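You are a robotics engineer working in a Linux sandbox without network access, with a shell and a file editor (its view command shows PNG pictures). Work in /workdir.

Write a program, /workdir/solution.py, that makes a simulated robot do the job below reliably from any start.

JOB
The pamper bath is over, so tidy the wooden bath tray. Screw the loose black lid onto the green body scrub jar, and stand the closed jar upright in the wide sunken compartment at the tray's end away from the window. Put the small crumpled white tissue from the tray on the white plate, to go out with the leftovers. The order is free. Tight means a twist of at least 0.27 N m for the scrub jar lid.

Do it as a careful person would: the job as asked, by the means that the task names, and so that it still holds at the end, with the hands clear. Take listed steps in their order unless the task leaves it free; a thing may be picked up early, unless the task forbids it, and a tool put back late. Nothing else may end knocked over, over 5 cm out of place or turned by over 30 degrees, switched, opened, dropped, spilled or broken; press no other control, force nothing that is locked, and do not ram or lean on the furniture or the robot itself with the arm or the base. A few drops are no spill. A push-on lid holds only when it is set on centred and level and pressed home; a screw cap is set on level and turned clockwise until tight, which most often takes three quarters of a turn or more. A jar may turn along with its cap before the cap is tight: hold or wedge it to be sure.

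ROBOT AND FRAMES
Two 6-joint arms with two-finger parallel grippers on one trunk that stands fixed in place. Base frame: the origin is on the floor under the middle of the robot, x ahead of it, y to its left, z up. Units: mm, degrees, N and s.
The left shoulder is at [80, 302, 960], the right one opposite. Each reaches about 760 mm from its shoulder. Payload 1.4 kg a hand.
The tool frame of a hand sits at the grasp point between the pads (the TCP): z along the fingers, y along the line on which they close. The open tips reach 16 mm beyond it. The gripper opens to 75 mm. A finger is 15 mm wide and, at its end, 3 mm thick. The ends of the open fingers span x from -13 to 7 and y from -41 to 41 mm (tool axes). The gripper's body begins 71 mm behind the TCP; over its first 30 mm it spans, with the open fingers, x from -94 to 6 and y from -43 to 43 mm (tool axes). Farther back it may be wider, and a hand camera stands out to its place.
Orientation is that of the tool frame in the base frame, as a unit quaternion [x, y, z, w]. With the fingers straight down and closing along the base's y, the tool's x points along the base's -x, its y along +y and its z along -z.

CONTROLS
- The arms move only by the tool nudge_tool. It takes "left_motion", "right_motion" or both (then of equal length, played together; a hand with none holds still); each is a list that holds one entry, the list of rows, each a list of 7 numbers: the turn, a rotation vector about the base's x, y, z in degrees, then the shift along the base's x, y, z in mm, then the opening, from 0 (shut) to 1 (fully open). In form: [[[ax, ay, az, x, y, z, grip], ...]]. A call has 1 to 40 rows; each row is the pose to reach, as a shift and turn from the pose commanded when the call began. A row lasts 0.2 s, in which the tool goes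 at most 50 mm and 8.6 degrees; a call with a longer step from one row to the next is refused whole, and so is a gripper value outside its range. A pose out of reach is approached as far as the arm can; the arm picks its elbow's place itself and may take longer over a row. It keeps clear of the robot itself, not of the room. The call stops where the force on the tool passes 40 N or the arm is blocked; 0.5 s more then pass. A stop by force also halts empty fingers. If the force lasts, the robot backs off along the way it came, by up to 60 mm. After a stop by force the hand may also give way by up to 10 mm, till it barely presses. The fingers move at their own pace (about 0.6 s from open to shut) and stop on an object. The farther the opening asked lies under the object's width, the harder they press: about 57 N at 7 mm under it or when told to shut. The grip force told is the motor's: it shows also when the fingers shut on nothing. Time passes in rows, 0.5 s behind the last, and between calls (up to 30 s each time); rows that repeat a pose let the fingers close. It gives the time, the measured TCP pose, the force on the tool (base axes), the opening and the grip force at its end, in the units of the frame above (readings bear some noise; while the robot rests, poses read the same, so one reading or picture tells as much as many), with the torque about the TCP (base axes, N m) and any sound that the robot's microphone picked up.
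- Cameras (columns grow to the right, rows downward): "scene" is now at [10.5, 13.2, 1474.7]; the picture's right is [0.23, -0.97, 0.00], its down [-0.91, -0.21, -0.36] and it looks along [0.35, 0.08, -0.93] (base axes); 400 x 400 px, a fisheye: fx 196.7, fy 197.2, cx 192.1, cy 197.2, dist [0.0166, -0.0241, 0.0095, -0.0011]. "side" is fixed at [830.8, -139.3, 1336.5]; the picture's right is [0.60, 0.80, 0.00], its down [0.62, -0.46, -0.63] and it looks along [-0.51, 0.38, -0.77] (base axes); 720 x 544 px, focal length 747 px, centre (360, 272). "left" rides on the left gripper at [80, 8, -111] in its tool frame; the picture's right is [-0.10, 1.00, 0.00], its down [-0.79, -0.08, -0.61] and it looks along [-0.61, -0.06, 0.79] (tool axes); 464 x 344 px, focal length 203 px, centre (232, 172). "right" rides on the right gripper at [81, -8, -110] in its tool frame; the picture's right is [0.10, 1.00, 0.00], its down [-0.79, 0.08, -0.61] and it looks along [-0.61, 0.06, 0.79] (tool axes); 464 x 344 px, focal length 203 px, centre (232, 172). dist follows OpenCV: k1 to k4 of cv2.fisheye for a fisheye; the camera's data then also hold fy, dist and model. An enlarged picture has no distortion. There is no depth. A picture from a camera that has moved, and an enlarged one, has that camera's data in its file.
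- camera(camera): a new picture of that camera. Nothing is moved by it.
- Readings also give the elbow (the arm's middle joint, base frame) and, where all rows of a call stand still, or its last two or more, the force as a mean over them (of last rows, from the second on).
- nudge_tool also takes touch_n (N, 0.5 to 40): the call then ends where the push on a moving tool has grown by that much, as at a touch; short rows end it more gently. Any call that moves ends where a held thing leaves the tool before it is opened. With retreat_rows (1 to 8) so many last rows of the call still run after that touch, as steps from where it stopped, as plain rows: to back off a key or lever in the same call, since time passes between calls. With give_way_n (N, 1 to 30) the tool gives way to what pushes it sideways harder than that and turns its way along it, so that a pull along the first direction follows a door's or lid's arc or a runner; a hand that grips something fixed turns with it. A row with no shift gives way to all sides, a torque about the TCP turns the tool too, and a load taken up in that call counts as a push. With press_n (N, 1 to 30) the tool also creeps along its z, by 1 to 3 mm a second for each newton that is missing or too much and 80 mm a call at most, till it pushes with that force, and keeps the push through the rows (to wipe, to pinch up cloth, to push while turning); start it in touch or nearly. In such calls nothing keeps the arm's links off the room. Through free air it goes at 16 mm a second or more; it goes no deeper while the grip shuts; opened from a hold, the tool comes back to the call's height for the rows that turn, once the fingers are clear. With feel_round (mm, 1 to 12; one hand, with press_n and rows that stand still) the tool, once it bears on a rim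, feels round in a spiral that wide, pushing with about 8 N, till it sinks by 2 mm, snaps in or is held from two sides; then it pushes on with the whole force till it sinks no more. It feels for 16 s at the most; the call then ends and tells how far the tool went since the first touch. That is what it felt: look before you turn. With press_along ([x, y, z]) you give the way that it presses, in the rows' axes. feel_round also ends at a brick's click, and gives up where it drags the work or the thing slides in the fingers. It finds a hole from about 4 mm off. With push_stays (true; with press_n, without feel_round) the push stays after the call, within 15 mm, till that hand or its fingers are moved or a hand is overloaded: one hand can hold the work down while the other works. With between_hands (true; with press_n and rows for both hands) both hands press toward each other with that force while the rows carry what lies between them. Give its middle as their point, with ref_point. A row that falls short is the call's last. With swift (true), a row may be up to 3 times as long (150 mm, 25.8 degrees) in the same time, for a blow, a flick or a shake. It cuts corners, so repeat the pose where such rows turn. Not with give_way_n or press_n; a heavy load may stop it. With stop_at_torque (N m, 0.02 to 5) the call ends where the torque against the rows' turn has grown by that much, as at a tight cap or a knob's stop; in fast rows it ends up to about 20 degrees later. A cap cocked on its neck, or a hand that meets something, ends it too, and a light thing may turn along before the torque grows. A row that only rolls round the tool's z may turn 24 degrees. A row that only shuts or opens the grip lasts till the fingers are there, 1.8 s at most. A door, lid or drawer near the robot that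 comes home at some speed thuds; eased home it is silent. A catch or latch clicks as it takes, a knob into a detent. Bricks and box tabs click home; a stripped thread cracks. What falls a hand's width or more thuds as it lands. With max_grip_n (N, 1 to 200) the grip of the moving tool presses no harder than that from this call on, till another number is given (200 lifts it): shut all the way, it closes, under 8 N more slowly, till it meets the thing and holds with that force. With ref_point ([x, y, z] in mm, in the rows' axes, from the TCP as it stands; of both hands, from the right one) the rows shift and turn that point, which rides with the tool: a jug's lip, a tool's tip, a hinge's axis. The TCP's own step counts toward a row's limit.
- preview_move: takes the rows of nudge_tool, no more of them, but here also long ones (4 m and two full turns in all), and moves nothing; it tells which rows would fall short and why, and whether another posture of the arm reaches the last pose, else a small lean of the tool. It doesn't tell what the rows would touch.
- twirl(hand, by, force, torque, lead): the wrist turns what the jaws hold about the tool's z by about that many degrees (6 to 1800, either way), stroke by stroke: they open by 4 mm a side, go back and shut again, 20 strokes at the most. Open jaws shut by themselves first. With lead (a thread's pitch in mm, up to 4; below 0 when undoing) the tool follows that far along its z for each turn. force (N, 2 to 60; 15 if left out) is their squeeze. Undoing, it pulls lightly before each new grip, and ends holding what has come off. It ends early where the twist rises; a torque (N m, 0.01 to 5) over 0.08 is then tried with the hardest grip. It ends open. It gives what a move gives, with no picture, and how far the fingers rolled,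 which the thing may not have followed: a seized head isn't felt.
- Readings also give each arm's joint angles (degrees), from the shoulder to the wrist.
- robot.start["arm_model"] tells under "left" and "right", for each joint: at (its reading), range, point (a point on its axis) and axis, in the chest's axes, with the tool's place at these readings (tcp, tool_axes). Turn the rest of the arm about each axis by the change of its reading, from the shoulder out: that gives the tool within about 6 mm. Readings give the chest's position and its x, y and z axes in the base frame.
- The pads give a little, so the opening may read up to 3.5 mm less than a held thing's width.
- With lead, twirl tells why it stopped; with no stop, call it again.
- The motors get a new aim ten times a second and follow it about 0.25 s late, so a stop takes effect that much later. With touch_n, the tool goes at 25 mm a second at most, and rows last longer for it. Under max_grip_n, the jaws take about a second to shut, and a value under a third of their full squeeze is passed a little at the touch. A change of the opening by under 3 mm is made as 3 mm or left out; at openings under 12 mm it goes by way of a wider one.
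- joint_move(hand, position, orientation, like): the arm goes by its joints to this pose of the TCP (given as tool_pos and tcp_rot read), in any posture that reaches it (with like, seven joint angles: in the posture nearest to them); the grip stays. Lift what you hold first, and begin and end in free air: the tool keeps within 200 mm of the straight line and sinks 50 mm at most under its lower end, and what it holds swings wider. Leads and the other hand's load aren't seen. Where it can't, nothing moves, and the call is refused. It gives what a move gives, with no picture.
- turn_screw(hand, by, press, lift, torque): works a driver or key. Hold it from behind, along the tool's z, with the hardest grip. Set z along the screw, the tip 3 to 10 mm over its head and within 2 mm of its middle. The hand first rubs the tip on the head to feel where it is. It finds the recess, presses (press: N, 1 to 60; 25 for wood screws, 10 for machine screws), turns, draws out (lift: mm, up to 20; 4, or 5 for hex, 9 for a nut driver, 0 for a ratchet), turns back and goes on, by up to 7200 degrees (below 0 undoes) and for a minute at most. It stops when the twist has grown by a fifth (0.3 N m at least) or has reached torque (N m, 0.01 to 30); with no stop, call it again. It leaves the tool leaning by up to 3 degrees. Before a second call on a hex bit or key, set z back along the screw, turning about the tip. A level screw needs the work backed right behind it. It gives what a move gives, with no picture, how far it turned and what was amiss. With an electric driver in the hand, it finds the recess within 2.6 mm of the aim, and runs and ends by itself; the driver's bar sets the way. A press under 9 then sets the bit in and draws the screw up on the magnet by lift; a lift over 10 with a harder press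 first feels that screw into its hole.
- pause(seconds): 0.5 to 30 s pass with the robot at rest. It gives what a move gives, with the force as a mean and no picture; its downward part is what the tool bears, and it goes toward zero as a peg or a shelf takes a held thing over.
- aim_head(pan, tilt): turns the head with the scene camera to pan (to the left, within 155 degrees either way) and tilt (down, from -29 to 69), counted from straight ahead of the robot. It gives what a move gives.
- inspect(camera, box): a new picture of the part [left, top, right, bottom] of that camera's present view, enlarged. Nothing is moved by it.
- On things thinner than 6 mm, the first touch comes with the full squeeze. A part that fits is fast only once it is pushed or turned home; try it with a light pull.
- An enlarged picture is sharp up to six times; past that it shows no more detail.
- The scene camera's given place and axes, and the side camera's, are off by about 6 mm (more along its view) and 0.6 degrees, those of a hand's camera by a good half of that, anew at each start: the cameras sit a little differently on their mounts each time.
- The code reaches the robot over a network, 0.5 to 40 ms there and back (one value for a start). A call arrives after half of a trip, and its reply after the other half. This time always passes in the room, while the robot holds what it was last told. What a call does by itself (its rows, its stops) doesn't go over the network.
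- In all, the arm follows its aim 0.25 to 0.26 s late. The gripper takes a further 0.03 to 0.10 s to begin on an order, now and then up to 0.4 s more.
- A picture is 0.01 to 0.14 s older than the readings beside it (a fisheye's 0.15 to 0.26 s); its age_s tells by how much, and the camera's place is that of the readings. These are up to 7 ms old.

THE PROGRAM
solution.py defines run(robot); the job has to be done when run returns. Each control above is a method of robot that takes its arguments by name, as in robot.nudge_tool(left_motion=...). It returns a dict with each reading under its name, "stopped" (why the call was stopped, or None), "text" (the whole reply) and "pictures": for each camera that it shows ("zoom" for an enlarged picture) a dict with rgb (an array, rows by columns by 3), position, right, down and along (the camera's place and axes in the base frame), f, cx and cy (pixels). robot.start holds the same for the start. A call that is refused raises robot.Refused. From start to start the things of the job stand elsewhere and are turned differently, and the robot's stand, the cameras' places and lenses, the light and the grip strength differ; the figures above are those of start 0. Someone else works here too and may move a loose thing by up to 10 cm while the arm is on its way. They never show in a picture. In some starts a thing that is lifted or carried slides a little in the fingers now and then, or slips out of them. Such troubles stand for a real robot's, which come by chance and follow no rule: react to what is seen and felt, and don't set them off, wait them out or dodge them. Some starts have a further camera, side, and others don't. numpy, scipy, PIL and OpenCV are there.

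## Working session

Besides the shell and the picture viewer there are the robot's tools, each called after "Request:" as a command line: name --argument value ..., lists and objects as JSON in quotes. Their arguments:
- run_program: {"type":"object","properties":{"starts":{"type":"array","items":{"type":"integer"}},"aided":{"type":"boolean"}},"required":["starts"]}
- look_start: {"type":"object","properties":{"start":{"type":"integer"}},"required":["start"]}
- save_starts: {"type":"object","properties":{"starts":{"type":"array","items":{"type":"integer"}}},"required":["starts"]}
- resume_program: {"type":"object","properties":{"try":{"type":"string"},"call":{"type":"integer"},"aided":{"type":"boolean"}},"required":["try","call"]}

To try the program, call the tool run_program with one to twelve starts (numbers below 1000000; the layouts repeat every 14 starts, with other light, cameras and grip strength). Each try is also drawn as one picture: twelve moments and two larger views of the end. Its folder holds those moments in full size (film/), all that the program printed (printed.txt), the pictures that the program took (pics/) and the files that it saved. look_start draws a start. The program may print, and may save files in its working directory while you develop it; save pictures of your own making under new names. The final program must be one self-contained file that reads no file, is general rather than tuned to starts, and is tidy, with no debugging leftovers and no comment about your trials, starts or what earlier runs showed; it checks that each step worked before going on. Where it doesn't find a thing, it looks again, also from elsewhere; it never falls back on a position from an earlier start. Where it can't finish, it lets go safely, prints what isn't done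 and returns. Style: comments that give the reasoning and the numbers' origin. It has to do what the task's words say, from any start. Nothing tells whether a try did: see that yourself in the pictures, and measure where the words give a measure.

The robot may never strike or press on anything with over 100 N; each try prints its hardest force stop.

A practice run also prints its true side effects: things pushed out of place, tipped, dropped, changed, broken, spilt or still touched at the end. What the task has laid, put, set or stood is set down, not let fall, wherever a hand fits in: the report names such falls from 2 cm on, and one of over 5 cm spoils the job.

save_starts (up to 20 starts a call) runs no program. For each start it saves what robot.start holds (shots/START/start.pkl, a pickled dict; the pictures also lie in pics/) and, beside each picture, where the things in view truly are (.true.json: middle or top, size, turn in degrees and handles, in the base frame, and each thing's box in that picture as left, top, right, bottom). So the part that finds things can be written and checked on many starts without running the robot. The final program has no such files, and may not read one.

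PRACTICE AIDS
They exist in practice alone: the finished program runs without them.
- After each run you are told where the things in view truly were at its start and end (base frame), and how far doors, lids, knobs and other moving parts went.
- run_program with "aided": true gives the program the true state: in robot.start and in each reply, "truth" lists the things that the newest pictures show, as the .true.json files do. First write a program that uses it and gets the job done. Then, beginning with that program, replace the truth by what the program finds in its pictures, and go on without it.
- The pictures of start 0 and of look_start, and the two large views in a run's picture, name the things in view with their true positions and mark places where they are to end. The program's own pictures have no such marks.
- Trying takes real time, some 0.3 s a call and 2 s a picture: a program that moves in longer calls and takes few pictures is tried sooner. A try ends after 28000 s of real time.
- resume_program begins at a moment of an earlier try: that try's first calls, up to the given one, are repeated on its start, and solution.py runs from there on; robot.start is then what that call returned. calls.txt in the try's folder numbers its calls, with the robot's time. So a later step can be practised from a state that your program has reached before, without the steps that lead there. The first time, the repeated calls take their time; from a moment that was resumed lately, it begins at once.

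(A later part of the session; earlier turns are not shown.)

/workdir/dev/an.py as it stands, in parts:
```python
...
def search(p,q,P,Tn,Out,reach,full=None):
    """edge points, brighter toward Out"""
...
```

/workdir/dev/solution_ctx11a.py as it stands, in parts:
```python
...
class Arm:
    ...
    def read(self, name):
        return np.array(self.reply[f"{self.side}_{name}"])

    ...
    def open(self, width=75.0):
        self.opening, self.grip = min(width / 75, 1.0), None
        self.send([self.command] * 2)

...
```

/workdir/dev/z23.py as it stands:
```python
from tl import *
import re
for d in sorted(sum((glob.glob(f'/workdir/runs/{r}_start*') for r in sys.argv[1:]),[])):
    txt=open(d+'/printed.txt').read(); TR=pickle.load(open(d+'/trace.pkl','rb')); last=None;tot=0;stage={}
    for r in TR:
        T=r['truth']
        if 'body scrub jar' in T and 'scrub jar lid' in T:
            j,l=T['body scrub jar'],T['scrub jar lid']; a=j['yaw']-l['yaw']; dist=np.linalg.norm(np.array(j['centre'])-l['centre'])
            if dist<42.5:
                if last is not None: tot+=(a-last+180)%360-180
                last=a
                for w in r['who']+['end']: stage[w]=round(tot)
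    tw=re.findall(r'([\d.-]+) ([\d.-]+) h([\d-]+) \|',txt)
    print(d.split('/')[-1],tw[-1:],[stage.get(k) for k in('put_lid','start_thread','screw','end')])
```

```bash
cd /workdir && for s in 50 51 52 53 54 55; do echo "== $s"; grep -h "STALE\|Trouble\|Done\|Not done\|tight\|CRASH\|TEXT" runs/064_start$s/printed.txt | cut -c1-150; done; python3 dev/z23.py 064 2>/dev/null || (cd dev; python3 z23.py 064); echo; grep -A22 "STALE put" runs/064_start52/printed.txt | cut -c1-170
```

```text
== 50
   STALE survey jar (95, 0) [ 51.5 205.1 588. ]
Trouble: the hand has no room to stand the jar up.
   STALE survey tissue (0, -85) [-79.  394.4 604. ]
0.11 -0.03 h50 | 0.13 -0.02 h41 | 0.10 -0.03 h32 | 0.09 -0.01 h23 | 0.12 -0.01 h14 | 0.18 -0.07 h5 | 0.25 -0.16 h-4 | 0.35 -0.15 h-7 | 0.36 -0.18 h-10
Done: closing the scrub jar and standing it in the end compartment.
Done: putting the tissue on the plate.
== 51
   STALE take_lid lid (-95, 0) [-43.2 201.  602. ]
0.14 -0.04 h50 | 0.15 -0.07 h40 | 0.17 -0.01 h31 | 0.10 -0.03 h22 | 0.11 -0.04 h13 | 0.17 -0.04 h4 | 0.17 -0.04 h-5 | 0.20 -0.08 h-15 | 0.20 -0.05 h-2
Done: closing the scrub jar and standing it in the end compartment.
   STALE survey tissue (0, 45) [-80.2 533.2 604. ]
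Done: putting the tissue on the plate.
== 52
   STALE take_jar jar (55, 10) [  5.7 187.2 588. ]
Trouble: the jar is not where it was.
0.10 -0.02 h50 | 0.11 -0.05 h42 | 0.15 -0.02 h33 | 0.12 -0.03 h23 | 0.08 -0.01 h14 | 0.29 -0.05 h6 | 0.31 -0.17 h3 | 0.33 -0.19 h-0 | 0.39 -0.25 h-3 |
Done: closing the scrub jar and standing it in the end compartment.
   STALE put plate (0, -70) [ 21.  288.3 604.8]
Trouble: the left camera does not make out the tray.
Done: putting the tissue on the plate.
== 53
   STALE see_lid lid (-45, 0) [  1.5 199.7 602. ]
Trouble: the lid is not where it was.
0.07 0.04 h50 | 0.10 0.00 h41 | 0.10 -0.05 h33 | 0.10 -0.01 h23 | 0.14 -0.05 h14 | 0.11 -0.08 h5 | 0.15 -0.11 h-4 | 0.10 -0.06 h-14 | 0.11 -0.04 h-23 
Done: closing the scrub jar and standing it in the end compartment.
   STALE approach tissue (0, -40) [-78.3 449.5 604. ]
Trouble: the left hand missed the tissue.
Done: putting the tissue on the plate.
== 54
   STALE survey plate (0, -70) [ 21.6 288.5 604.8]
Trouble: the hand has no room to stand the jar up.
0.09 -0.03 h50 | 0.10 -0.02 h42 | 0.14 -0.07 h34 | 0.15 -0.08 h25 | 0.12 -0.02 h16 | 0.16 -0.04 h7 | 0.16 -0.13 h-2 | 0.31 -0.17 h-10 | 0.36 -0.21 h-1
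Done: closing the scrub jar and standing it in the end compartment.
   STALE take plate (0, -60) [ 21.3 297.8 604.8]
Trouble: the left hand missed the tissue.
Trouble: the left camera does not make out the tray.
Trouble: the left camera does not make out the tray.
Trouble: the left camera does not make out the tray.
Trouble: the left camera does not make out the tray.
Trouble: the left camera does not make out the tray.
Not done: putting the tissue on the plate.
== 55
   STALE put_lid jar (-50, 0) [-52.7  88.2 570. ]
Trouble: the jar is not where it was.
0.16 0.02 h50 | 0.10 -0.04 h41 | 0.12 -0.04 h32 | 0.15 -0.03 h23 | 0.19 -0.06 h14 | 0.35 -0.17 h5 | 0.41 -0.27 h2 | 0.44 -0.27 h-1 | 0.51 -0.35 h-4 | 
Done: closing the scrub jar and standing it in the end compartment.
   STALE survey tissue (0, -40) [-80.1 443.3 604. ]
Done: putting the tissue on the plate.
064_start50 [('0.60', '-0.43', '-21')] [1, -165, -94, -94]
064_start51 [('0.90', '-0.64', '-55')] [0, 168, 269, 270]
064_start52 [('0.60', '-0.36', '-18')] [0, -159, -89, -89]
064_start53 [('0.62', '-0.44', '-56')] [0, 161, 268, 267]
064_start54 [('0.63', '-0.42', '-31')] [0, -171, -91, -89]
064_start55 [('0.61', '-0.50', '-12')] [-1, -158, -91, -94]

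   STALE put plate (0, -70) [ 21.  288.3 604.8]
  [35] c155 g>put L [ 10.1 288.3 648.9] h-16 w24.4 | tis [  8.2 290.7 642. ] t28 plate [ 20.9 357.1 598. ] t0
     find_plate [ 25.9 353.2 604.8] 0.43
  [36] c163 overlook L [-44.  319.  772.4] h-45 w40.4 | jar [  2.5  88.4 611. ] t0 lid [  2.5  88.4 648. ] t0
Trouble: the left camera does not make out the tray.
     find_plate [ 21.5 358.5 604.8] 0.93
     find_lid [ 13.5 263.  602. ] 0.36
     find_tissue [ 74. 534. 604.] 0.00
  [37] c168 overlook L [  9.1 191.  769.8] h-45 w75.0 | jar [  2.5  88.4 611. ] t0 lid [  2.5  88.4 648. ] t0
     corr [ 1.8  2.9 -2.9] [-6.9 -1.7 -2.7] m0.95
  [38] c170 overlook L [-44.9 318.9 769.1] h-45 w75.0 | jar [  2.5  88.4 611. ] t0 lid [  2.5  88.4 648. ] t0
     corr [-1.2  0.1 -0.4] [-2.9 -4.2  1.4] m0.88
     tissue_on_plate 3.76
Done: putting the tissue on the plate.
END call 171 t 311.7
                                                                                                                                                                          
```

```bash
cd /workdir && grep -B8 -A60 "STALE take" runs/064_start54/printed.txt | cut -c1-170
```

```text
Done: closing the scrub jar and standing it in the end compartment.
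     find_plate [ 21.4 358.3 604.8] 0.92
     find_lid [ 25.5 261.8 602. ] 0.29
     find_tissue [-79.1 484.3 604. ] 0.83
  [38] c175 overlook L [  7.5 191.  770.1] h-45 w75.0 | jar [  6.6  90.5 611. ] t0 lid [  6.6  90.5 647. ] t0
     corr [-2.7 -1.9  1.2] [  8.  -10.7   3.8] m0.93
  [39] c177 overlook L [-44.6 320.1 771.1] h-45 w75.0 | jar [  6.6  90.5 611. ] t0 lid [  6.6  90.5 647. ] t0
     corr [ 0.5 -1.  -0.2] [-1.   2.8 -0.2] m0.88
   STALE take plate (0, -60) [ 21.3 297.8 604.8]
  [40] c179 take>hover L [-121.5  455.8  764.1] h-11 w53.9 | tis [-78.3 486.5 604. ] t0 plate [ 21.4 357.1 598. ] t0
     corr [ 0.2  0.  -1.8] [-34.2 -35.   -2.2] m0.79
  [41] c180 take>hover L [-121.1  406.9  761.9] h-13 w53.9 | tis [-78.3 486.5 604. ] t0 plate [ 21.4 357.1 598. ] t0
     find_tissue [-77.4 431.3 604. ] 0.68
     find_wrapper [-74.7 383.2 599. ] 0.78
  [42] c182 take>hover L [-103.1  391.2  711.1] h13 w53.9 | tis [-78.3 486.5 604. ] t0 plate [ 21.4 357.1 598. ] t0
     corr [-0.5 -0.5 -0.2] [-0.8  0.1  0.9] m0.80
  [43] c183 take>hover L [-103.7  390.7  712. ] h13 w53.9 | tis [-78.3 486.5 604. ] t0 plate [ 21.4 357.1 598. ] t0
     find_tissue [-75.2 429.1 604. ] 0.76
Trouble: the left hand missed the tissue.
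     find_plate [ 21.4 358.3 604.8] 0.92
     find_lid [ 25.5 261.7 602. ] 0.28
     find_tissue [-66.  500.5 604. ] 0.79
  [44] c193 overlook L [  9.1 192.1 767.2] h-45 w74.8 | jar [  6.6  90.5 611. ] t0 lid [  6.6  90.5 647. ] t0
     corr [-2.7 -1.8  1.2] [  8.1 -10.4   3.4] m0.94
  [45] c195 overlook L [-46.  318.1 767.9] h-45 w74.8 | jar [  6.6  90.5 611. ] t0 lid [  6.6  90.5 647. ] t0
     corr [ 0.5 -1.  -0.2] [-1.   2.5  0.2] m0.88
  [46] c197 take>hover L [-107.2  474.   764.8] h-11 w53.9 | tis [-65.6 503.5 604. ] t0 plate [ 21.4 357.1 598. ] t0
     corr [ 0.6 -0.4 -0.8] [ 1.7  4.3 -1.5] m0.84
  [47] c198 take>hover L [-109.   478.2  763.3] h-12 w53.9 | tis [-65.6 503.5 604. ] t0 plate [ 21.4 357.1 598. ] t0
     find_tissue [-67.1 503.1 604. ] 0.78
     find_wrapper [-80.7 437.4 599. ] 0.78
  [48] c200 take>hover L [-113.6  485.5  708.6] h-23 w53.9 | tis [-65.6 503.5 604. ] t0 plate [ 21.4 357.1 598. ] t0
Trouble: the left camera does not make out the tray.
     find_plate [ 21.4 358.3 604.8] 0.92
     find_lid [ 25.5 261.8 602. ] 0.28
     find_tissue [-65.9 500.5 604. ] 0.79
  [49] c207 overlook L [  6.9 190.9 771.6] h-45 w74.8 | jar [  6.6  90.5 611. ] t0 lid [  6.6  90.5 647. ] t0
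     corr [-2.7 -1.9  1.2] [  7.9 -10.5   3.7] m0.93
  [50] c209 overlook L [-42.7 322.1 770.7] h-45 w74.8 | jar [  6.6  90.5 611. ] t0 lid [  6.6  90.5 647. ] t0
     corr [ 0.5 -1.  -0.1] [-0.9  3.4 -0.1] m0.88
  [51] c211 take>hover L [-105.9  472.3  763.6] h-12 w53.9 | tis [-65.6 503.5 604. ] t0 plate [ 21.4 357.1 598. ] t0
     corr [ 0.7 -0.3 -0.8] [ 2.2  3.7 -1.2] m0.84
  [52] c212 take>hover L [-106.9  476.4  762.4] h-12 w53.9 | tis [-65.6 503.5 604. ] t0 plate [ 21.4 357.1 598. ] t0
     find_tissue [-66.9 503.3 604. ] 0.78
     find_wrapper [-77.  439.7 599. ] 0.77
  [53] c214 take>hover L [-115.7  481.5  708.5] h-23 w53.9 | tis [-65.6 503.5 604. ] t0 plate [ 21.4 357.1 598. ] t0
Trouble: the left camera does not make out the tray.
     find_plate [ 21.6 358.4 604.8] 0.92
     find_lid [ 27.3 263.8 602. ] 0.28
     find_tissue [-65.9 500.5 604. ] 0.79
  [54] c221 overlook L [  8.  190.9 766.9] h-45 w74.8 | jar [  6.6  90.5 611. ] t0 lid [  6.6  90.5 647. ] t0
     corr [-2.6 -1.7  1.2] [  8.9 -10.3   4. ] m0.93
  [55] c223 overlook L [-44.8 318.  768. ] h-45 w74.8 | jar [  6.6  90.5 611. ] t0 lid [  6.6  90.5 647. ] t0
     corr [ 0.5 -1.1 -0.2] [-1.   3.  -0.2] m0.88
  [56] c225 take>hover L [-107.6  476.1  764.7] h-11 w52.8 | tis [-65.6 503.5 604. ] t0 plate [ 21.4 357.1 598. ] t0
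     corr [ 0.6 -0.5 -0.7] [ 1.3  4.2 -1.5] m0.84
  [57] c226 take>hover L [-109.7  479.9  763.1] h-12 w52.8 | tis [-65.6 503.5 604. ] t0 plate [ 21.4 357.1 598. ] t0
     find_tissue [-66.9 503.7 604. ] 0.77
     find_wrapper [-77.  440.1 599. ] 0.78
  [58] c228 take>hover L [-113.4  485.4  709.6] h-23 w52.8 | tis [-65.6 503.5 604. ] t0 plate [ 21.4 357.1 598. ] t0
Trouble: the left camera does not make out the tray.
     find_plate [ 21.4 358.2 604.8] 0.92
     find_lid [ 15.  261.5 602. ] 0.28
     find_tissue [-65.9 500.5 604. ] 0.79
  [59] c235 overlook L [  8.6 193.  767.8] h-45 w74.8 | jar [  6.6  90.5 611. ] t0 lid [  6.6  90.5 647. ] t0
     corr [-2.7 -1.7  1.1] [  8.9 -10.3   3.6] m0.94
  [60] c237 overlook L [-46.4 318.  768.1] h-45 w74.8 | jar [  6.6  90.5 611. ] t0 lid [  6.6  90.5 647. ] t0
     corr [ 0.6 -1.1 -0.1] [-1.2  2.6  0.5] m0.88
  [61] c239 take>hover L [-107.1  473.9  765.1] h-11 w53.9 | tis [-65.6 503.5 604. ] t0 plate [ 21.4 357.1 598. ] t0
```

```bash
cd /workdir; cat > dev/d1.py <<'EOF'
import re,glob,sys,numpy as np,collections
S=collections.defaultdict(list); P=[]
for d in sorted(sum((glob.glob(f'/workdir/runs/{r}_start*') for r in sys.argv[1:]),[])):
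    L=open(d+'/printed.txt').read().split('\n'); who=None; first=True
    for i,l in enumerate(L):
        if l.startswith('     find_lid') and who!='see': first=True
        m=re.match(r'\s+\[\d+\] c\d+ (\S+) ([LR])',l)
        if m: who=m.group(1); side=m.group(2)
        m=re.match(r'\s+corr \[(.*?)\] \[(.*?)\] m([\d.]+)',l)
        if m and side=='L':
            r=np.array(m.group(1).split(),float); s=np.array(m.group(2).split(),float)
            along=(s[0]+s[1])/2**.5
            z=re.search(r'L \[(.*?)\]',L[i-1]); low = z and float(z.group(1).split()[2])<740
            S[('first ' if first else '')+who+(' low' if low and 'hover' in who else '')].append((np.linalg.norm(r),np.linalg.norm(s),abs(along),float(m.group(3)))); first=False
        m=re.match(r'\s+find_plate \[(.*?)\] ([\d.]+)',l)
        if m and who and 'put' in who and '[' in L[i-1] and 'put' in L[i-1]: P.append((*np.array(m.group(1).split(),float)[:2],float(m.group(2))))
for k,v in S.items():
    v=np.array(v); print(f'{k:32s}',len(v),'rot max',v[:,0].max().round(1),'shift p50/p95/max',np.percentile(v[:,1],[50,95,100]).round(1),'along max',v[:,2].max().round(1),'match min',np.sort(v[:,3])[:3])
P=np.array(P); print(len(P),np.sort(P[:,2])[:12],P[:,:2].min(0),P[:,:2].max(0))
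EOF
python3 dev/d1.py 044 045 049 052 055 056 057 058 059; grep -B1 -A12 "STALE survey jar" runs/064_start50/printed.txt | cut -c1-170;  grep -B1 -A12 "STALE survey plate" runs/064_start54/printed.txt | cut -c1-170; cat dev/sv.py
```

```text
     find_tissue [-78.7 479.6 604. ] 0.79
   STALE survey jar (95, 0) [ 51.5 205.1 588. ]
  [0] c8 overlook L [ 11.1 189.9 770.9] h-45 w75.1 | jar [-42.9 206.5 629. ] t0 lid [ 49.7 198.7 595. ] t0
     corr [ 1.   0.1 -1. ] [-5.1  4.5 -1.1] m0.94
  [1] c10 see_jar L [ 42.1 205.4 714.4] h-45 w75.1 | jar [-42.9 206.5 629. ] t0 lid [ 49.7 198.7 595. ] t0
     corr [-0.   0.3 -0.5] [ 0.4 -0.2 -0.2] m0.88
  [2] c11 see_jar L [ 42.6 205.5 714.3] h-45 w75.1 | jar [-42.9 206.5 629. ] t0 lid [ 49.7 198.7 595. ] t0
     find_jar [-16.5 211.5 580.5] [-18.7 -18.8] 0.36
  [3] c13 see_jar L [-10.   88.7 714.6] h-44 w75.1 | jar [-42.9 206.5 629. ] t0 lid [ 49.7 198.7 595. ] t0
     corr [ 0.6 -0.4  0.4] [ 1.3  1.4 -0.9] m0.86
  [4] c14 see_jar L [-10.   90.7 713.7] h-44 w75.1 | jar [-42.9 206.5 629. ] t0 lid [ 49.7 198.7 595. ] t0
     find_jar [ 18.6 165.7 562.1] [-0.4 -7.3] 0.36
  [5] c16 see_jar L [-60.4  88.3 715.8] h-45 w75.1 | jar [-42.9 206.5 629. ] t0 lid [ 49.7 198.7 595. ] t0
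     corr [-0.3 -0.2 -0.2] [-2.1 -1.3 -0.4] m0.83
     find_tissue [-79.3 484.  604. ] 0.82
   STALE survey plate (0, -70) [ 21.6 288.5 604.8]
  [0] c8 overlook L [  6.4 190.1 766.9] h-45 w75.0 | jar [-39.4 177.5 629. ] t0 lid [ 49.7 198.7 595. ] t0
     corr [-2.5 -2.7  1.7] [  3.4 -19.3  -2.1] m0.63
  [1] c10 see_jar L [-47.5 177.2 715.1] h-45 w75.0 | jar [-39.4 177.5 629. ] t0 lid [ 49.7 198.7 595. ] t0
     corr [-2.3 -4.6  3.9] [-13.4 -34.8 -29.2] m0.57
  [2] c11 see_jar L [-32.4 143.  685.9] h-41 w75.0 | jar [-39.4 177.5 629. ] t0 lid [ 49.7 198.7 595. ] t0
     find_jar [ -9.3 141.8 554.4] [-5.7 -1.2] 0.72
  [3] c14 take_jar L [-19.2 140.3 661. ] h-45 w75.0 | jar [-39.4 177.5 629. ] t0 lid [ 49.7 198.7 595. ] t0
     find_mouth [-18.4 136.4 635. ] 0.66
  [4] c22 lift_jar>see_held_jar L [-18.9 136.5 687.8] h-45 w67.5 | jar [-40.8 176.1 677. ] t1 lid [ 49.7 198.7 595. ] t0
     fit_label dev [-4.4  0.9  2.6] [ 0.4 -0.5] 0.84
  [5] c24 stand_jar>swing_jar L [  1.4  88.6 687.1] h-45 w67.5 | jar [-24.6 128.7 678. ] t6 lid [ 49.7 198.7 595. ] t0
     corr [ 0.6 -1.4 -1.1] [  7.3 -11.4 -15. ] m0.82
from tl import *
# sv.py run cols i j k ... : shows shots with the tray outline
st,S=shots(sys.argv[1]); ims=[]
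for i in map(int,sys.argv[3:]):
    A,v,tray,b,tru=shot(st,S,i); im=show(v); dots(im,v,tray.outline(v.eye)[0]); dots(im,v,b['plate']+ring(PLATE_RADIUS))
    im=cv2.resize(im,(464,344)); cv2.putText(im,f"{i} {S[i]['where']}",(3,12),0,.45,(0,255,255)); ims.append(im)
grid(ims,int(sys.argv[2]))Traceback (most recent call last):
  File "/workdir/dev/d1.py", line 4, in <module>
    L=open(d+'/printed.txt').read().split('\n'); who=None; first=True
      ~~~~^^^^^^^^^^^^^^^^^^
FileNotFoundError: [Errno 2] No such file or directory: '/workdir/runs/058_start9/printed.txt'
```

```bash
cd /workdir && python3 dev/d1.py 044 045 049 052 055 056 057 059; grep -A22 "\[5\] c16" runs/064_start50/printed.txt | cut -c1-170;  grep -A16 "\[5\] c24" runs/064_start54/printed.txt | cut -c1-170
```

```text
first overlook                   105 rot max 5.5 shift p50/p95/max [ 9.8 17.1 27.7] along max 21.7 match min [0.7  0.81 0.89]
see_jar                          160 rot max 1.9 shift p50/p95/max [ 2.1  5.8 28.6] along max 28.1 match min [0.69 0.77 0.84]
stand_jar>swing_jar              48 rot max 2.6 shift p50/p95/max [3.6 7.5 8.5] along max 6.4 match min [0.86 0.88 0.89]
take_lid                         35 rot max 2.0 shift p50/p95/max [3.  6.4 7.5] along max 6.9 match min [0.74 0.83 0.83]
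put_lid                          34 rot max 2.3 shift p50/p95/max [3.2 6.3 7. ] along max 6.2 match min [0.87 0.89 0.89]
swing_jar                        33 rot max 2.5 shift p50/p95/max [2.9 5.3 6.5] along max 5.9 match min [0.93 0.93 0.94]
overlook                         70 rot max 3.7 shift p50/p95/max [ 4.3  9.9 10.9] along max 6.6 match min [0.81 0.81 0.81]
take>hover                       38 rot max 2.5 shift p50/p95/max [ 4.2  8.9 10.4] along max 5.5 match min [0.84 0.84 0.85]
take>hover low                   33 rot max 2.0 shift p50/p95/max [3.4 6.7 8.3] along max 7.0 match min [0.69 0.69 0.69]
sightings>overlook               1 rot max 1.7 shift p50/p95/max [3.7 3.7 3.7] along max 3.1 match min [0.95]
first take_lid                   1 rot max 0.6 shift p50/p95/max [5.8 5.8 5.8] along max 4.0 match min [0.95]
31 [0.37 0.39 0.4  0.42 0.45 0.45 0.45 0.46 0.48 0.49 0.5  0.51] [ 17.4 350.3] [ 35.5 368.2]
  [5] c16 see_jar L [-60.4  88.3 715.8] h-45 w75.1 | jar [-42.9 206.5 629. ] t0 lid [ 49.7 198.7 595. ] t0
     corr [-0.3 -0.2 -0.2] [-2.1 -1.3 -0.4] m0.83
  [6] c17 see_jar L [-60.9  85.9 715.4] h-45 w75.1 | jar [-42.9 206.5 629. ] t0 lid [ 49.7 198.7 595. ] t0
     find_jar [ -7.1 139.5 591.4] [-40.7 -12. ] 0.43
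Trouble: the hand has no room to stand the jar up.
     find_plate [ 18.8 354.4 604.8] 0.90
     find_lid [ 47.3 195.5 602. ] 0.81
     find_tissue [-79.  479.4 604. ] 0.79
   STALE survey tissue (0, -85) [-79.  394.4 604. ]
  [7] c23 overlook L [  8.4 188.6 770.4] h-45 w75.1 | jar [-42.9 206.5 629. ] t0 lid [ 49.7 198.7 595. ] t0
     corr [ 1.1  0.2 -0.9] [-5.2  5.6 -1.3] m0.95
  [8] c25 see_jar L [-50.4 206.8 716.3] h-45 w75.1 | jar [-42.9 206.5 629. ] t0 lid [ 49.7 198.7 595. ] t0
     corr [ 0.   0.2 -0.3] [-1.  -1.2  0.8] m0.91
  [9] c26 see_jar L [-50.2 205.3 717.1] h-45 w75.1 | jar [-42.9 206.5 629. ] t0 lid [ 49.7 198.7 595. ] t0
     find_jar [-45.2 205.4 588.1] [0. 0.] 0.71
  [10] c29 take_jar L [-45.2 205.5 693.8] h-44 w75.1 | jar [-42.9 206.5 629. ] t0 lid [ 49.7 198.7 595. ] t0
     find_mouth [-44.2 204.  669. ] 0.65
  [11] c37 lift_jar>see_held_jar L [-46.3 202.5 684.5] h-45 w67.3 | jar [-45.8 205.1 639. ] t1 lid [ 49.7 198.7 595. ] t0
     fit_label dev [-0.4 -0.9  2. ] [-0.2  1. ] 0.84
  [12] c39 stand_jar>swing_jar L [  1.4  88.8 687.1] h-45 w67.3 | jar [  3.   94.1 641. ] t0 lid [ 49.7 198.7 595. ] t0
     corr [ 0.7 -0.7  0.3] [ 0.8  1.5 -2.8] m0.98
  [13] c40 swing_jar>see_held_jar L [  0.8  90.4 684.3] h-45 w67.3 | jar [  3.   94.1 641. ] t0 lid [ 49.7 198.7 595. ] t0
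     fit_label dev [-0.3 -0.7  0.9] [0.1 0.8] 0.88
  [5] c24 stand_jar>swing_jar L [  1.4  88.6 687.1] h-45 w67.5 | jar [-24.6 128.7 678. ] t6 lid [ 49.7 198.7 595. ] t0
     corr [ 0.6 -1.4 -1.1] [  7.3 -11.4 -15. ] m0.82
  [6] c25 swing_jar>see_held_jar L [ 14.6  85.7 672.1] h-46 w67.5 | jar [-24.6 128.7 678. ] t6 lid [ 49.7 198.7 595. ] t0
     fit_label dev [-4.1  0.7  3. ] [ 0.5 -0.6] 0.84
  [7] c34 see_jar L [-15.3  85.9 716. ] h-45 w75.0 | jar [-71.9  75.7 617. ] t66 lid [ 49.7 198.7 595. ] t0
     corr [-0.4 -0.1 -0. ] [  2.   -5.9 -11.9] m0.82
  [8] c35 see_jar L [ -9.8  83.1 704.1] h-45 w75.0 | jar [-71.9  75.7 617. ] t66 lid [ 49.7 198.7 595. ] t0
     find_jar [-19.4  82.5 549.6] [ -6.9 -52.9] 0.67
Trouble: the hand has no room to stand the jar up.
     find_plate [ 20.9 359.6 604.8] 0.92
     find_lid [ 49.7 198.  602. ] 0.80
     find_tissue [-79.2 484.3 604. ] 0.83
  [9] c41 overlook L [ 10.2 189.3 769.2] h-45 w75.0 | jar [-71.9  75.7 617. ] t66 lid [ 49.7 198.7 595. ] t0
     corr [-2.8 -1.9  1.2] [ 8.2 -9.1  3.3] m0.93
  [10] c43 see_jar L [ -8.9  90.  715.5] h-45 w75.0 | jar [-71.9  75.7 617. ] t66 lid [ 49.7 198.7 595. ] t0
     corr [-0.1 -0.1  0.2] [-5.5 -5.2  0.4] m0.93
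  [11] c44 see_jar L [ -9.1  82.4 715.9] h-45 w75.0 | jar [-71.9  75.7 617. ] t66 lid [ 49.7 198.7 595. ] t0
```

```bash
cd /workdir && cat > dev/d2.py <<'EOF'
import re,glob,sys,numpy as np
for d in sorted(sum((glob.glob(f'/workdir/runs/{r}_start*') for r in sys.argv[1:]),[])):
    L=open(d+'/printed.txt').read().split('\n')
    for i,l in enumerate(L):
        m=re.match(r'\s+corr \[(.*?)\] \[(.*?)\] m([\d.]+)',l)
        if m and ' L [' in L[i-1]:
            s=np.array(m.group(2).split(),float)
            if np.linalg.norm(s)>17 or float(m.group(3))<0.8: print(d.split('/')[-1],L[i-1][:70],l)
EOF
python3 dev/d2.py 044 045 049 052 055 056 057 059; cat dev/tl.py; cat dev/x5.py
```

```text
045_start14   [29] c130 take>hover L [-115.9  454.7  707.5] h-2 w54.0 | tis [-78.5      corr [-1.1  0.5  0.1] [2.2 1.3 0.8] m0.79
045_start15   [29] c127 take>hover L [-112.9  453.   709.3] h-1 w54.0 | tis [-78.5      corr [0.5 0.2 0. ] [ 2.2  3.6 -1.7] m0.75
045_start17   [29] c118 take>hover L [-116.6  460.4  710.1] h-5 w54.0 | tis [-78.3      corr [-0.7  0.4 -0.8] [ 0.6 -1.7  0.9] m0.75
045_start23   [29] c127 take>hover L [-113.5  452.3  710. ] h-3 w54.1 | tis [-78.5      corr [-0.5  0.7 -0.9] [4.5 2.1 1.2] m0.69
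045_start24   [0] c8 overlook L [  7.4 191.3 768.9] h-45 w75.0 | jar [-46.3 176.8       corr [ 2.4  2.5 -3.1] [11.  19.7 -2.2] m0.95
045_start24   [25] c115 overlook L [ 10.5 190.  769.6] h-45 w75.0 | jar [  1.1  87      corr [ 2.4  2.7 -3.3] [11.  19.2 -2.3] m0.94
045_start24   [29] c123 take>hover L [-117.   452.7  707.2] h-1 w54.0 | tis [-78.1      corr [0.6 0.8 0.7] [-0.2  7.7 -3. ] m0.75
045_start25   [0] c8 overlook L [  8.8 191.3 768.8] h-45 w75.0 | jar [-68.4 176.8       corr [0.5 3.9 2.8] [-4.2 27.3 -1.4] m0.92
045_start25   [25] c113 overlook L [  7.7 188.4 768.5] h-45 w75.0 | jar [ -4.8  90      corr [0.6 4.1 2.6] [-3.2 27.2 -0.5] m0.89
045_start25   [29] c120 take>hover L [-115.9  453.5  708.1] h-4 w54.0 | tis [-78.3      corr [-1.   0.4 -1.5] [ 3.3 -1.6  1. ] m0.69
045_start26   [29] c122 take>hover L [-115.9  452.3  709.1] h2 w54.1 | tis [-78.3       corr [-0.1  0.1 -0.6] [ 1.8  1.3 -0. ] m0.77
045_start27   [29] c122 take>hover L [-113.4  454.7  709.4] h-3 w53.9 | tis [-78.5      corr [-0.5  0.5 -0.8] [ 3.3 -0.1  0.8] m0.72
049_start29   [38] c173 take>hover L [-116.6  457.2  710.6] h-9 w54.0 | tis [-78.5      corr [ 0.4  0.5 -1.3] [ 6.2  3.7 -0.8] m0.72
049_start30   [36] c150 take>hover L [-118.7  460.9  709. ] h-8 w54.0 | tis [-78.5      corr [ 0.2  0.7 -0.8] [3.1 1.6 1.9] m0.72
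049_start31   [14] c72 see_jar L [ -8.4  93.4 714.5] h-45 w75.0 | jar [  0.9  89.1      corr [ 0.3 -1.   0.3] [-6.3 -1.5 -1. ] m0.69
049_start31   [22] c113 take_lid L [-37.8 193.9 671.5] h-45 w75.0 | jar [  1.6  89      corr [-0.4  0.7 -0.9] [1.1 1.5 2.2] m0.74
049_start31   [42] c207 take>hover L [-116.5  458.2  708.3] h-6 w54.1 | tis [-78.3      corr [-0.9  0.4 -1.2] [ 1.6 -1.9  1.5] m0.69
049_start32   [49] c223 take>hover L [-118.   459.7  709.5] h-5 w54.0 | tis [-78.3      corr [-0.9  0.2 -0.4] [ 1.5 -2.2 -0.5] m0.72
049_start33   [66] c172 take>hover L [-118.4  458.7  711.6] h-3 w54.0 | tis [-78.1      corr [-0.1  0.3 -0.8] [ 1.   3.1 -0.3] m0.75
049_start35   [29] c128 take>hover L [-117.2  458.5  710.1] h-1 w53.9 | tis [-78.5      corr [-0.7  0.3 -0.5] [ 1.2 -3.   1.2] m0.79
049_start36   [29] c124 take>hover L [-118.7  458.3  707.1] h-7 w54.1 | tis [-78.3      corr [ 0.   0.4 -0.4] [ 2.7  2.9 -0.6] m0.74
052_start37   [29] c134 take>hover L [-115.   454.7  709.4] h-2 w54.1 | tis [-78.5      corr [-0.6  0.6 -0.6] [ 4.3  0.8 -0.1] m0.74
052_start38   [52] c122 take>hover L [-114.9  455.2  705.3] h-2 w53.7 | tis [-78.1      corr [0.6 0.5 0.3] [ 0.1  6.  -1.9] m0.75
052_start39   [29] c123 take>hover L [-114.5  452.7  706. ] h2 w54.1 | tis [-78.3       corr [-0.8 -0.1 -0.4] [1.7 0.2 0.9] m0.76
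052_start40   [0] c8 overlook L [  7.8 190.4 766.4] h-44 w74.9 | jar [-38.7 176.8       corr [-2.4 -2.4  1.8] [-17.8  -2.8   3.7] m0.94
052_start40   [25] c119 overlook L [  7.8 188.7 769.2] h-44 w74.9 | jar [  3.7  90      corr [-2.3 -2.1  1.7] [-16.4  -2.8   4.4] m0.93
052_start40   [29] c126 take>hover L [-119.   460.   709.6] h-6 w53.9 | tis [-78.3      corr [-0.3  0.5 -1.1] [ 2.  -0.8  0.6] m0.73
052_start41   [33] c145 take>hover L [-116.7  452.4  706.5] h-2 w54.0 | tis [-78.5      corr [-0.2  0.6 -0.3] [ 3.1 -0.3 -0.2] m0.75
052_start42   [29] c125 take>hover L [-110.7  452.6  708.6] h7 w54.0 | tis [-78.5       corr [-1.   0.   0.3] [1.6 1.6 1.8] m0.78
052_start43   [29] c127 take>hover L [-114.7  458.8  710.4] h-3 w54.0 | tis [-78.5      corr [0.4 0.2 0. ] [ 1.9  2.1 -0.7] m0.79
052_start44   [29] c123 take>hover L [-116.6  450.5  706.8] h-2 w54.0 | tis [-78.5      corr [ 0.2  0.4 -0.5] [ 2.5  0.7 -0.1] m0.78
055_start38   [27] c126 take>hover L [-115.9  452.8  706.7] h-2 w54.0 | tis [-78.1      corr [0.5 0.6 0.2] [ 0.3  6.2 -1.5] m0.75
056_start33   [22] c72 take>hover L [-118.1  457.   708. ] h-3 w54.0 | tis [-78.1       corr [-0.1  0.3 -0.6] [0.6 3.2 0.1] m0.74
057_start33   [4] c26 overlook L [ 39.5 130.7 782.4] h-41 w75.0 | jar [-72.4  79.9      corr [-4.  -3.3  0.5] [ 7.6 -9.9  8.6] m0.70
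057_start33   [5] c28 see_jar L [ 16.3  64.  726.6] h-44 w75.0 | jar [-72.4  79.9       corr [1.5 0.8 0.9] [-19.6 -20.1   5.5] m1.00
057_start33   [7] c31 see_jar L [-56.5  73.6 717.3] h-43 w75.0 | jar [-72.4  79.9       corr [ 0.6  0.9 -0.1] [  5.4 -15.5 -13.8] m0.77
057_start33   [27] c98 take>hover L [-116.8  458.3  708.1] h-3 w54.0 | tis [-78.1       corr [-0.2  0.  -0.5] [0.5 2.6 0.1] m0.77
059_start14   [29] c128 take>hover L [-113.1  458.3  709.5] h-2 w54.0 | tis [-78.5      corr [-1.   0.5 -0.5] [ 4.6 -0.8  1.1] m0.74
059_start18   [29] c123 take>hover L [-119.7  454.4  710. ] h-6 w54.0 | tis [-78.3      corr [-0.7  0.7 -1.7] [ 4.1 -0.7  2. ] m0.71
059_start23   [28] c126 take>hover L [-114.4  449.1  707.2] h-2 w54.1 | tis [-78.5      corr [-0.3  0.8 -0.7] [3.1 3.4 2.8] m0.75
059_start29   [29] c126 take>hover L [-113.9  449.1  707.4] h-1 w54.0 | tis [-78.5      corr [ 0.7  0.2 -0.3] [ 3.3  3.5 -1.4] m0.77
059_start38   [29] c130 take>hover L [-116.3  453.6  705.9] h-2 w54.0 | tis [-78.1      corr [ 0.5  0.8 -0.2] [ 1.2  5.2 -0.2] m0.73
059_start41   [29] c128 take>hover L [-117.5  451.4  707.4] h-2 w54.0 | tis [-78.5      corr [-0.3  0.5 -0.3] [ 2.6  0.1 -0.5] m0.76
# offline harness: loads src into one namespace
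import glob,pickle,time,sys
for f in sorted(glob.glob('/workdir/src/*.py')): exec(compile(open(f).read(),f,'exec'))
np.set_printoptions(precision=1,suppress=True,linewidth=170)
STARTS=(5,22,7,0,34,11); S2=np.sqrt(.5)
class FakeRobot:
    def __init__(s,st): s.start=st
def loadlog(s,run='024'):
    st,log=pickle.load(open(f'/workdir/runs/{run}_start{s}/log.pkl','rb'))
    T={t['name']:t for t in st['truth']}
    k=round((T["bath tray's end compartment"]['top'][0]-368)/35.36)
    c=np.array([589.8+35.36*k,320.8-35.36*k,0])
    return st,log,T,c
def show(view,g=0.5): return np.ascontiguousarray((255*(view.rgb/255)**g).astype(np.uint8)[...,::-1])
def dots(im,view,P,col=(0,255,0),sc=1):
    for u,v in view.project(np.asarray(P,float).reshape(-1,3)):
        u=(u+.5)*sc-.5; v=(v+.5)*sc-.5
        if 0<=u<im.shape[1]-1 and 0<=v<im.shape[0]-1:
            if sc>1: cv2.circle(im,(int(round(u)),int(round(v))),1,col,-1)
            else: im[int(round(v)),int(round(u))]=col
def big(view,sc=2,g=0.5): return cv2.resize(show(view,g),None,fx=sc,fy=sc,interpolation=cv2.INTER_CUBIC)
def grid(ims,cols,f='/workdir/v.png'):
    ims=list(ims)
    while len(ims)%cols: ims.append(np.zeros_like(ims[0]))
    cv2.imwrite(f,np.vstack([np.hstack(ims[i:i+cols]) for i in range(0,len(ims),cols)]))
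def shots(run):
    st,S=pickle.load(open(f'/workdir/runs/{run}/shots.pkl','rb')); return st,S
def shot(st,S,i):
    d=S[i]; A=Arm(FakeRobot(st),d['arm']['side']); A.__dict__.update(d['arm']); A.reply=d['reply']; v=View(d['picture'],A)
    for part in hand_shape(A.read('grip_width')): v.hide(A.to_world(part))
    tray=Tray(*d['tray']); T=d['truth']; c=np.array(T["bath tray's end compartment"]['top']); k=round((c[0]-368)/35.36)
    tt=Tray(np.array([589.8+35.36*k,320.8-35.36*k,0])-402.8*level(45),45)
    return A,v,tray,d['bench'],(lambda n: tray.point(*tt.local(np.array(T[n]['centre']))))
from tl import *
import tl, multiprocessing as mp
class Rb:
    def __init__(s,st): s.start=st
    def camera(s,camera): return {'pictures':{camera:s.pic}}
def one(d):
    run=d.split('/')[-1]; rng=np.random.default_rng(1)
    st,S=shots(run); R=Rb(st); B=Bench(R); out=[]; ms=[]
    A,v,tray,b,tru=shot(st,S,0); B.tray=tray; B.plate=at_height(tru('snack plate'),PLATE_RIM)+[*rng.normal(0,4,2),0]; B.left.lens=A.lens
    L=B.left; got={}
    def cor(r,s_):
        ms.append(f"{sys._getframe(1).f_locals['match']:.2f}"); Arm.correct(L,r,s_)
    L.correct=cor
    for i,s in enumerate(S):
        if s['arm']['side']!='left': continue
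        L.reply=s['reply']; tru=shot(st,S,i)[4]
        if s['picture']['f']<250:
            R.pic=s['picture']; hid=[] if i==0 or s['where']=='hover' else [tru('body scrub jar')+drum(42 if s['where']!='swing_jar' else 52,-41,45)]
            if s['where']=='put_lid': hid.append(tru('scrub jar lid')+drum(42,-9,9))
            try: v=B.register(L,hid)
            except Trouble: ms.append('FAIL')
            if s['where']=='swing_jar' and i>14:
                g=tru('body scrub jar')-41*UP; (p,a),m=fit_label(v,g,UP,16); out.append(tray.local(p+32*a)-tray.local(g+32*UP))
        elif i in (2,6):
            v=B.seen(L,s['picture']); c=tru('body scrub jar'); p,m=find_mouth(v,c+41*UP,(20,20,8)); out.append(tray.local(p)-tray.local(c+41*UP))
    return ' '.join([run[4:].ljust(12),str((tray.local(B.plate)-tray.local(tru('snack plate')))[:2])]+[str(o) for o in out]+ms)
D=[d for d in sorted(glob.glob('/workdir/runs/039_start*')+glob.glob('/workdir/runs/040_start*'),key=lambda s:int(s.split('start')[-1])%14) if '4315' not in d]
with mp.Pool(4) as P: print('\n'.join(P.map(one,D)))
```

```bash
cd /workdir/dev && python3 sv.py 064_start54 3 40 48 53 && cp ../v.png ../v2.png && python3 sv.py 064_start50 3 2 4 6 && python3 -c "
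import cv2,numpy as np
cv2.imwrite('/workdir/v.png',np.vstack([cv2.imread('/workdir/v2.png'),cv2.imread('/workdir/v.png')]))"; cat a2.py; grep -h "find_jar" ../runs/064_start54/printed.txt ../runs/05[4-7]*/printed.txt
```

```text
from tl import *
from a1 import lying
from multiprocessing import Pool
D=lying(sys.argv[1:])
def one(k):
    run,i,c,t,g,v,tray=D[k]; t0=time.time()
    (b,a,cap),m=find_jar(v,g)
    im=show(v); dots(im,v,joined(label_outline(v.eye,b,a))[0]+b); dots(im,v,disc(34.3,b+78*a,a,60)[0],(0,0,255))
    return f"{run} {i} t{t} {tray.axes@(b+41*a-c)} {angle(a):.0f} h{azimuth(a):.0f} cap{cap:d} m{m:.2f} mouth {find_mouth(v,b+82*a,a,(6,6,6))[1]:.2f} {time.time()-t0:.1f}s", cv2.resize(im,(464,344))
if __name__=='__main__':
  with Pool(2) as p: R=p.map(one,range(len(D)))
  for r in R: print(r[0])
  grid([r[1] for r in R[::max(1,len(R)//6)]][:6],3)
     find_jar [ -9.3 141.8 554.4] [-5.7 -1.2] 0.72
     find_jar [-19.4  82.5 549.6] [ -6.9 -52.9] 0.67
     find_jar [-70.5 115.  609. ] [ -8.  -51.9] 0.80
     find_jar [-55.4  85.5 571.6] [0. 0.] 0.75
     find_jar [ -2.3  88.  571.6] [0. 0.] 0.71
     find_jar [  3.   88.7 572.5] [-0.2  0.7] 0.71
     find_jar [-22.7 120.  597.3] [  1.4 -55.3] 0.53
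     find_jar [ -5.   84.5 568.5] [-0.6  2. ] 0.53
     find_jar [ -4.6  88.5 571.2] [-0.2 -0.6] 0.63
     find_jar [-25.3 121.4 600.2] [  1.  -55.4] 0.58
     find_jar [-11.8  83.1 568.9] [-1.4  1.4] 0.55
     find_jar [ -2.7  85.3 571.8] [ 0.1 -0.1] 0.56
     find_jar [-58.5 114.8 611.1] [-28.9 -45.5] 0.62
     find_jar [-58.2 114.8 611. ] [-29.1 -45.3] 0.60
     find_jar [-58.  114.6 610.7] [-29.3 -45.2] 0.62
     find_jar [-58.3 114.9 611.2] [-29.  -45.4] 0.63
     find_jar [-57.7 114.4 610.5] [-29.2 -45.3] 0.62
     find_jar [-58.  114.8 611. ] [-29.1 -45.4] 0.62
     find_jar [-58.4 114.9 611. ] [-29.  -45.3] 0.61
     find_jar [ 16.7  80.5 597.8] [ -0.3 -56.3] 0.32
     find_jar [-61.1 111.8 604.9] [-28.1 -46.5] 0.75
     find_jar [-58.2 114.9 610.7] [-29.  -45.3] 0.61
     find_jar [-58.3 115.2 611.9] [-27.9 -46. ] 0.76
     find_jar [-58.4 115.3 611.3] [-29.4 -45.2] 0.59
```

View /workdir/v.png

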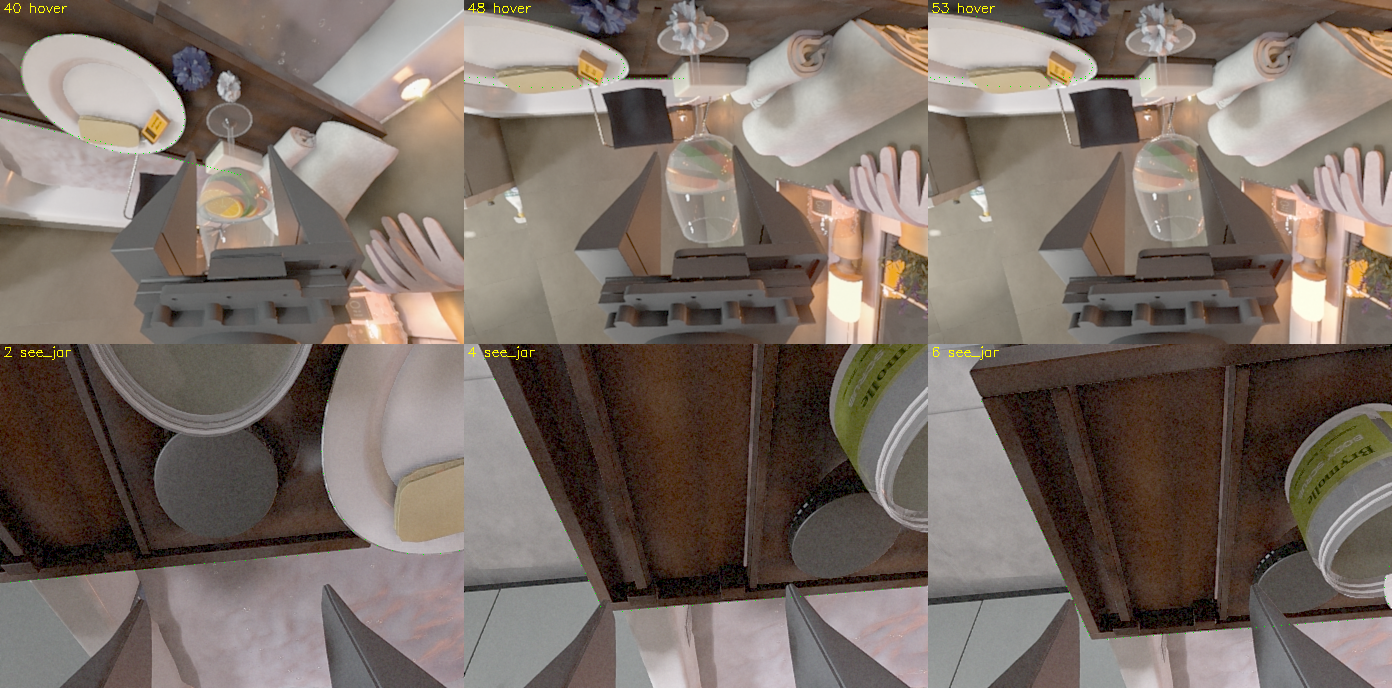

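```bash
cd /workdir/dev && cat c2.py; timeout 550 python3 c2.py 2>&1 | tail -8
```

```text
from c1 import *
E_=[d for d in D if d['w'].startswith('see_jar')]
def two(k):
    d=E_[k]; v,tray=view(d); t0=time.time()
    (bot,ax,cp),m=find_jar(v,d['guess'])
    return np.r_[d['w'][-1]=='C',cp,angle(ax),m,tray.axes@(bot+41*ax-d['bot']-41*d['ax']),time.time()-t0]
if __name__=='__main__':
    np.set_printoptions(precision=2)
    with Pool(2) as p: R=np.array(p.map(two,range(len(E_))))
    for cap in (0,1):
        C=R[R[:,0]==cap]; print('cap',cap,len(C)); print(np.percentile(C[:,1:],(0,10,50,90,100),axis=0))
    for d,r in zip(E_,R):
        if r[0]!=r[1] or r[2]>4 or r[3]<.55: print(d['run'],d['i'],r)
 [ 0.    0.73  0.8   0.18  3.82  4.22  0.3 ]]
cap 1 32
[[ 1.    0.23  0.54 -5.45 -4.11 -0.68  0.49]
 [ 1.    0.31  0.6  -4.83 -2.51  0.23  0.53]
 [ 1.    0.76  0.68 -3.51 -1.41  2.37  0.67]
 [ 1.    1.29  0.74 -1.37 -0.36  3.89  0.94]
 [ 1.    3.33  0.79 -0.31 -0.08  6.09  1.19]]
045_start15 24 [ 1.    1.    1.38  0.54 -2.75 -2.22  2.19  0.99]
```

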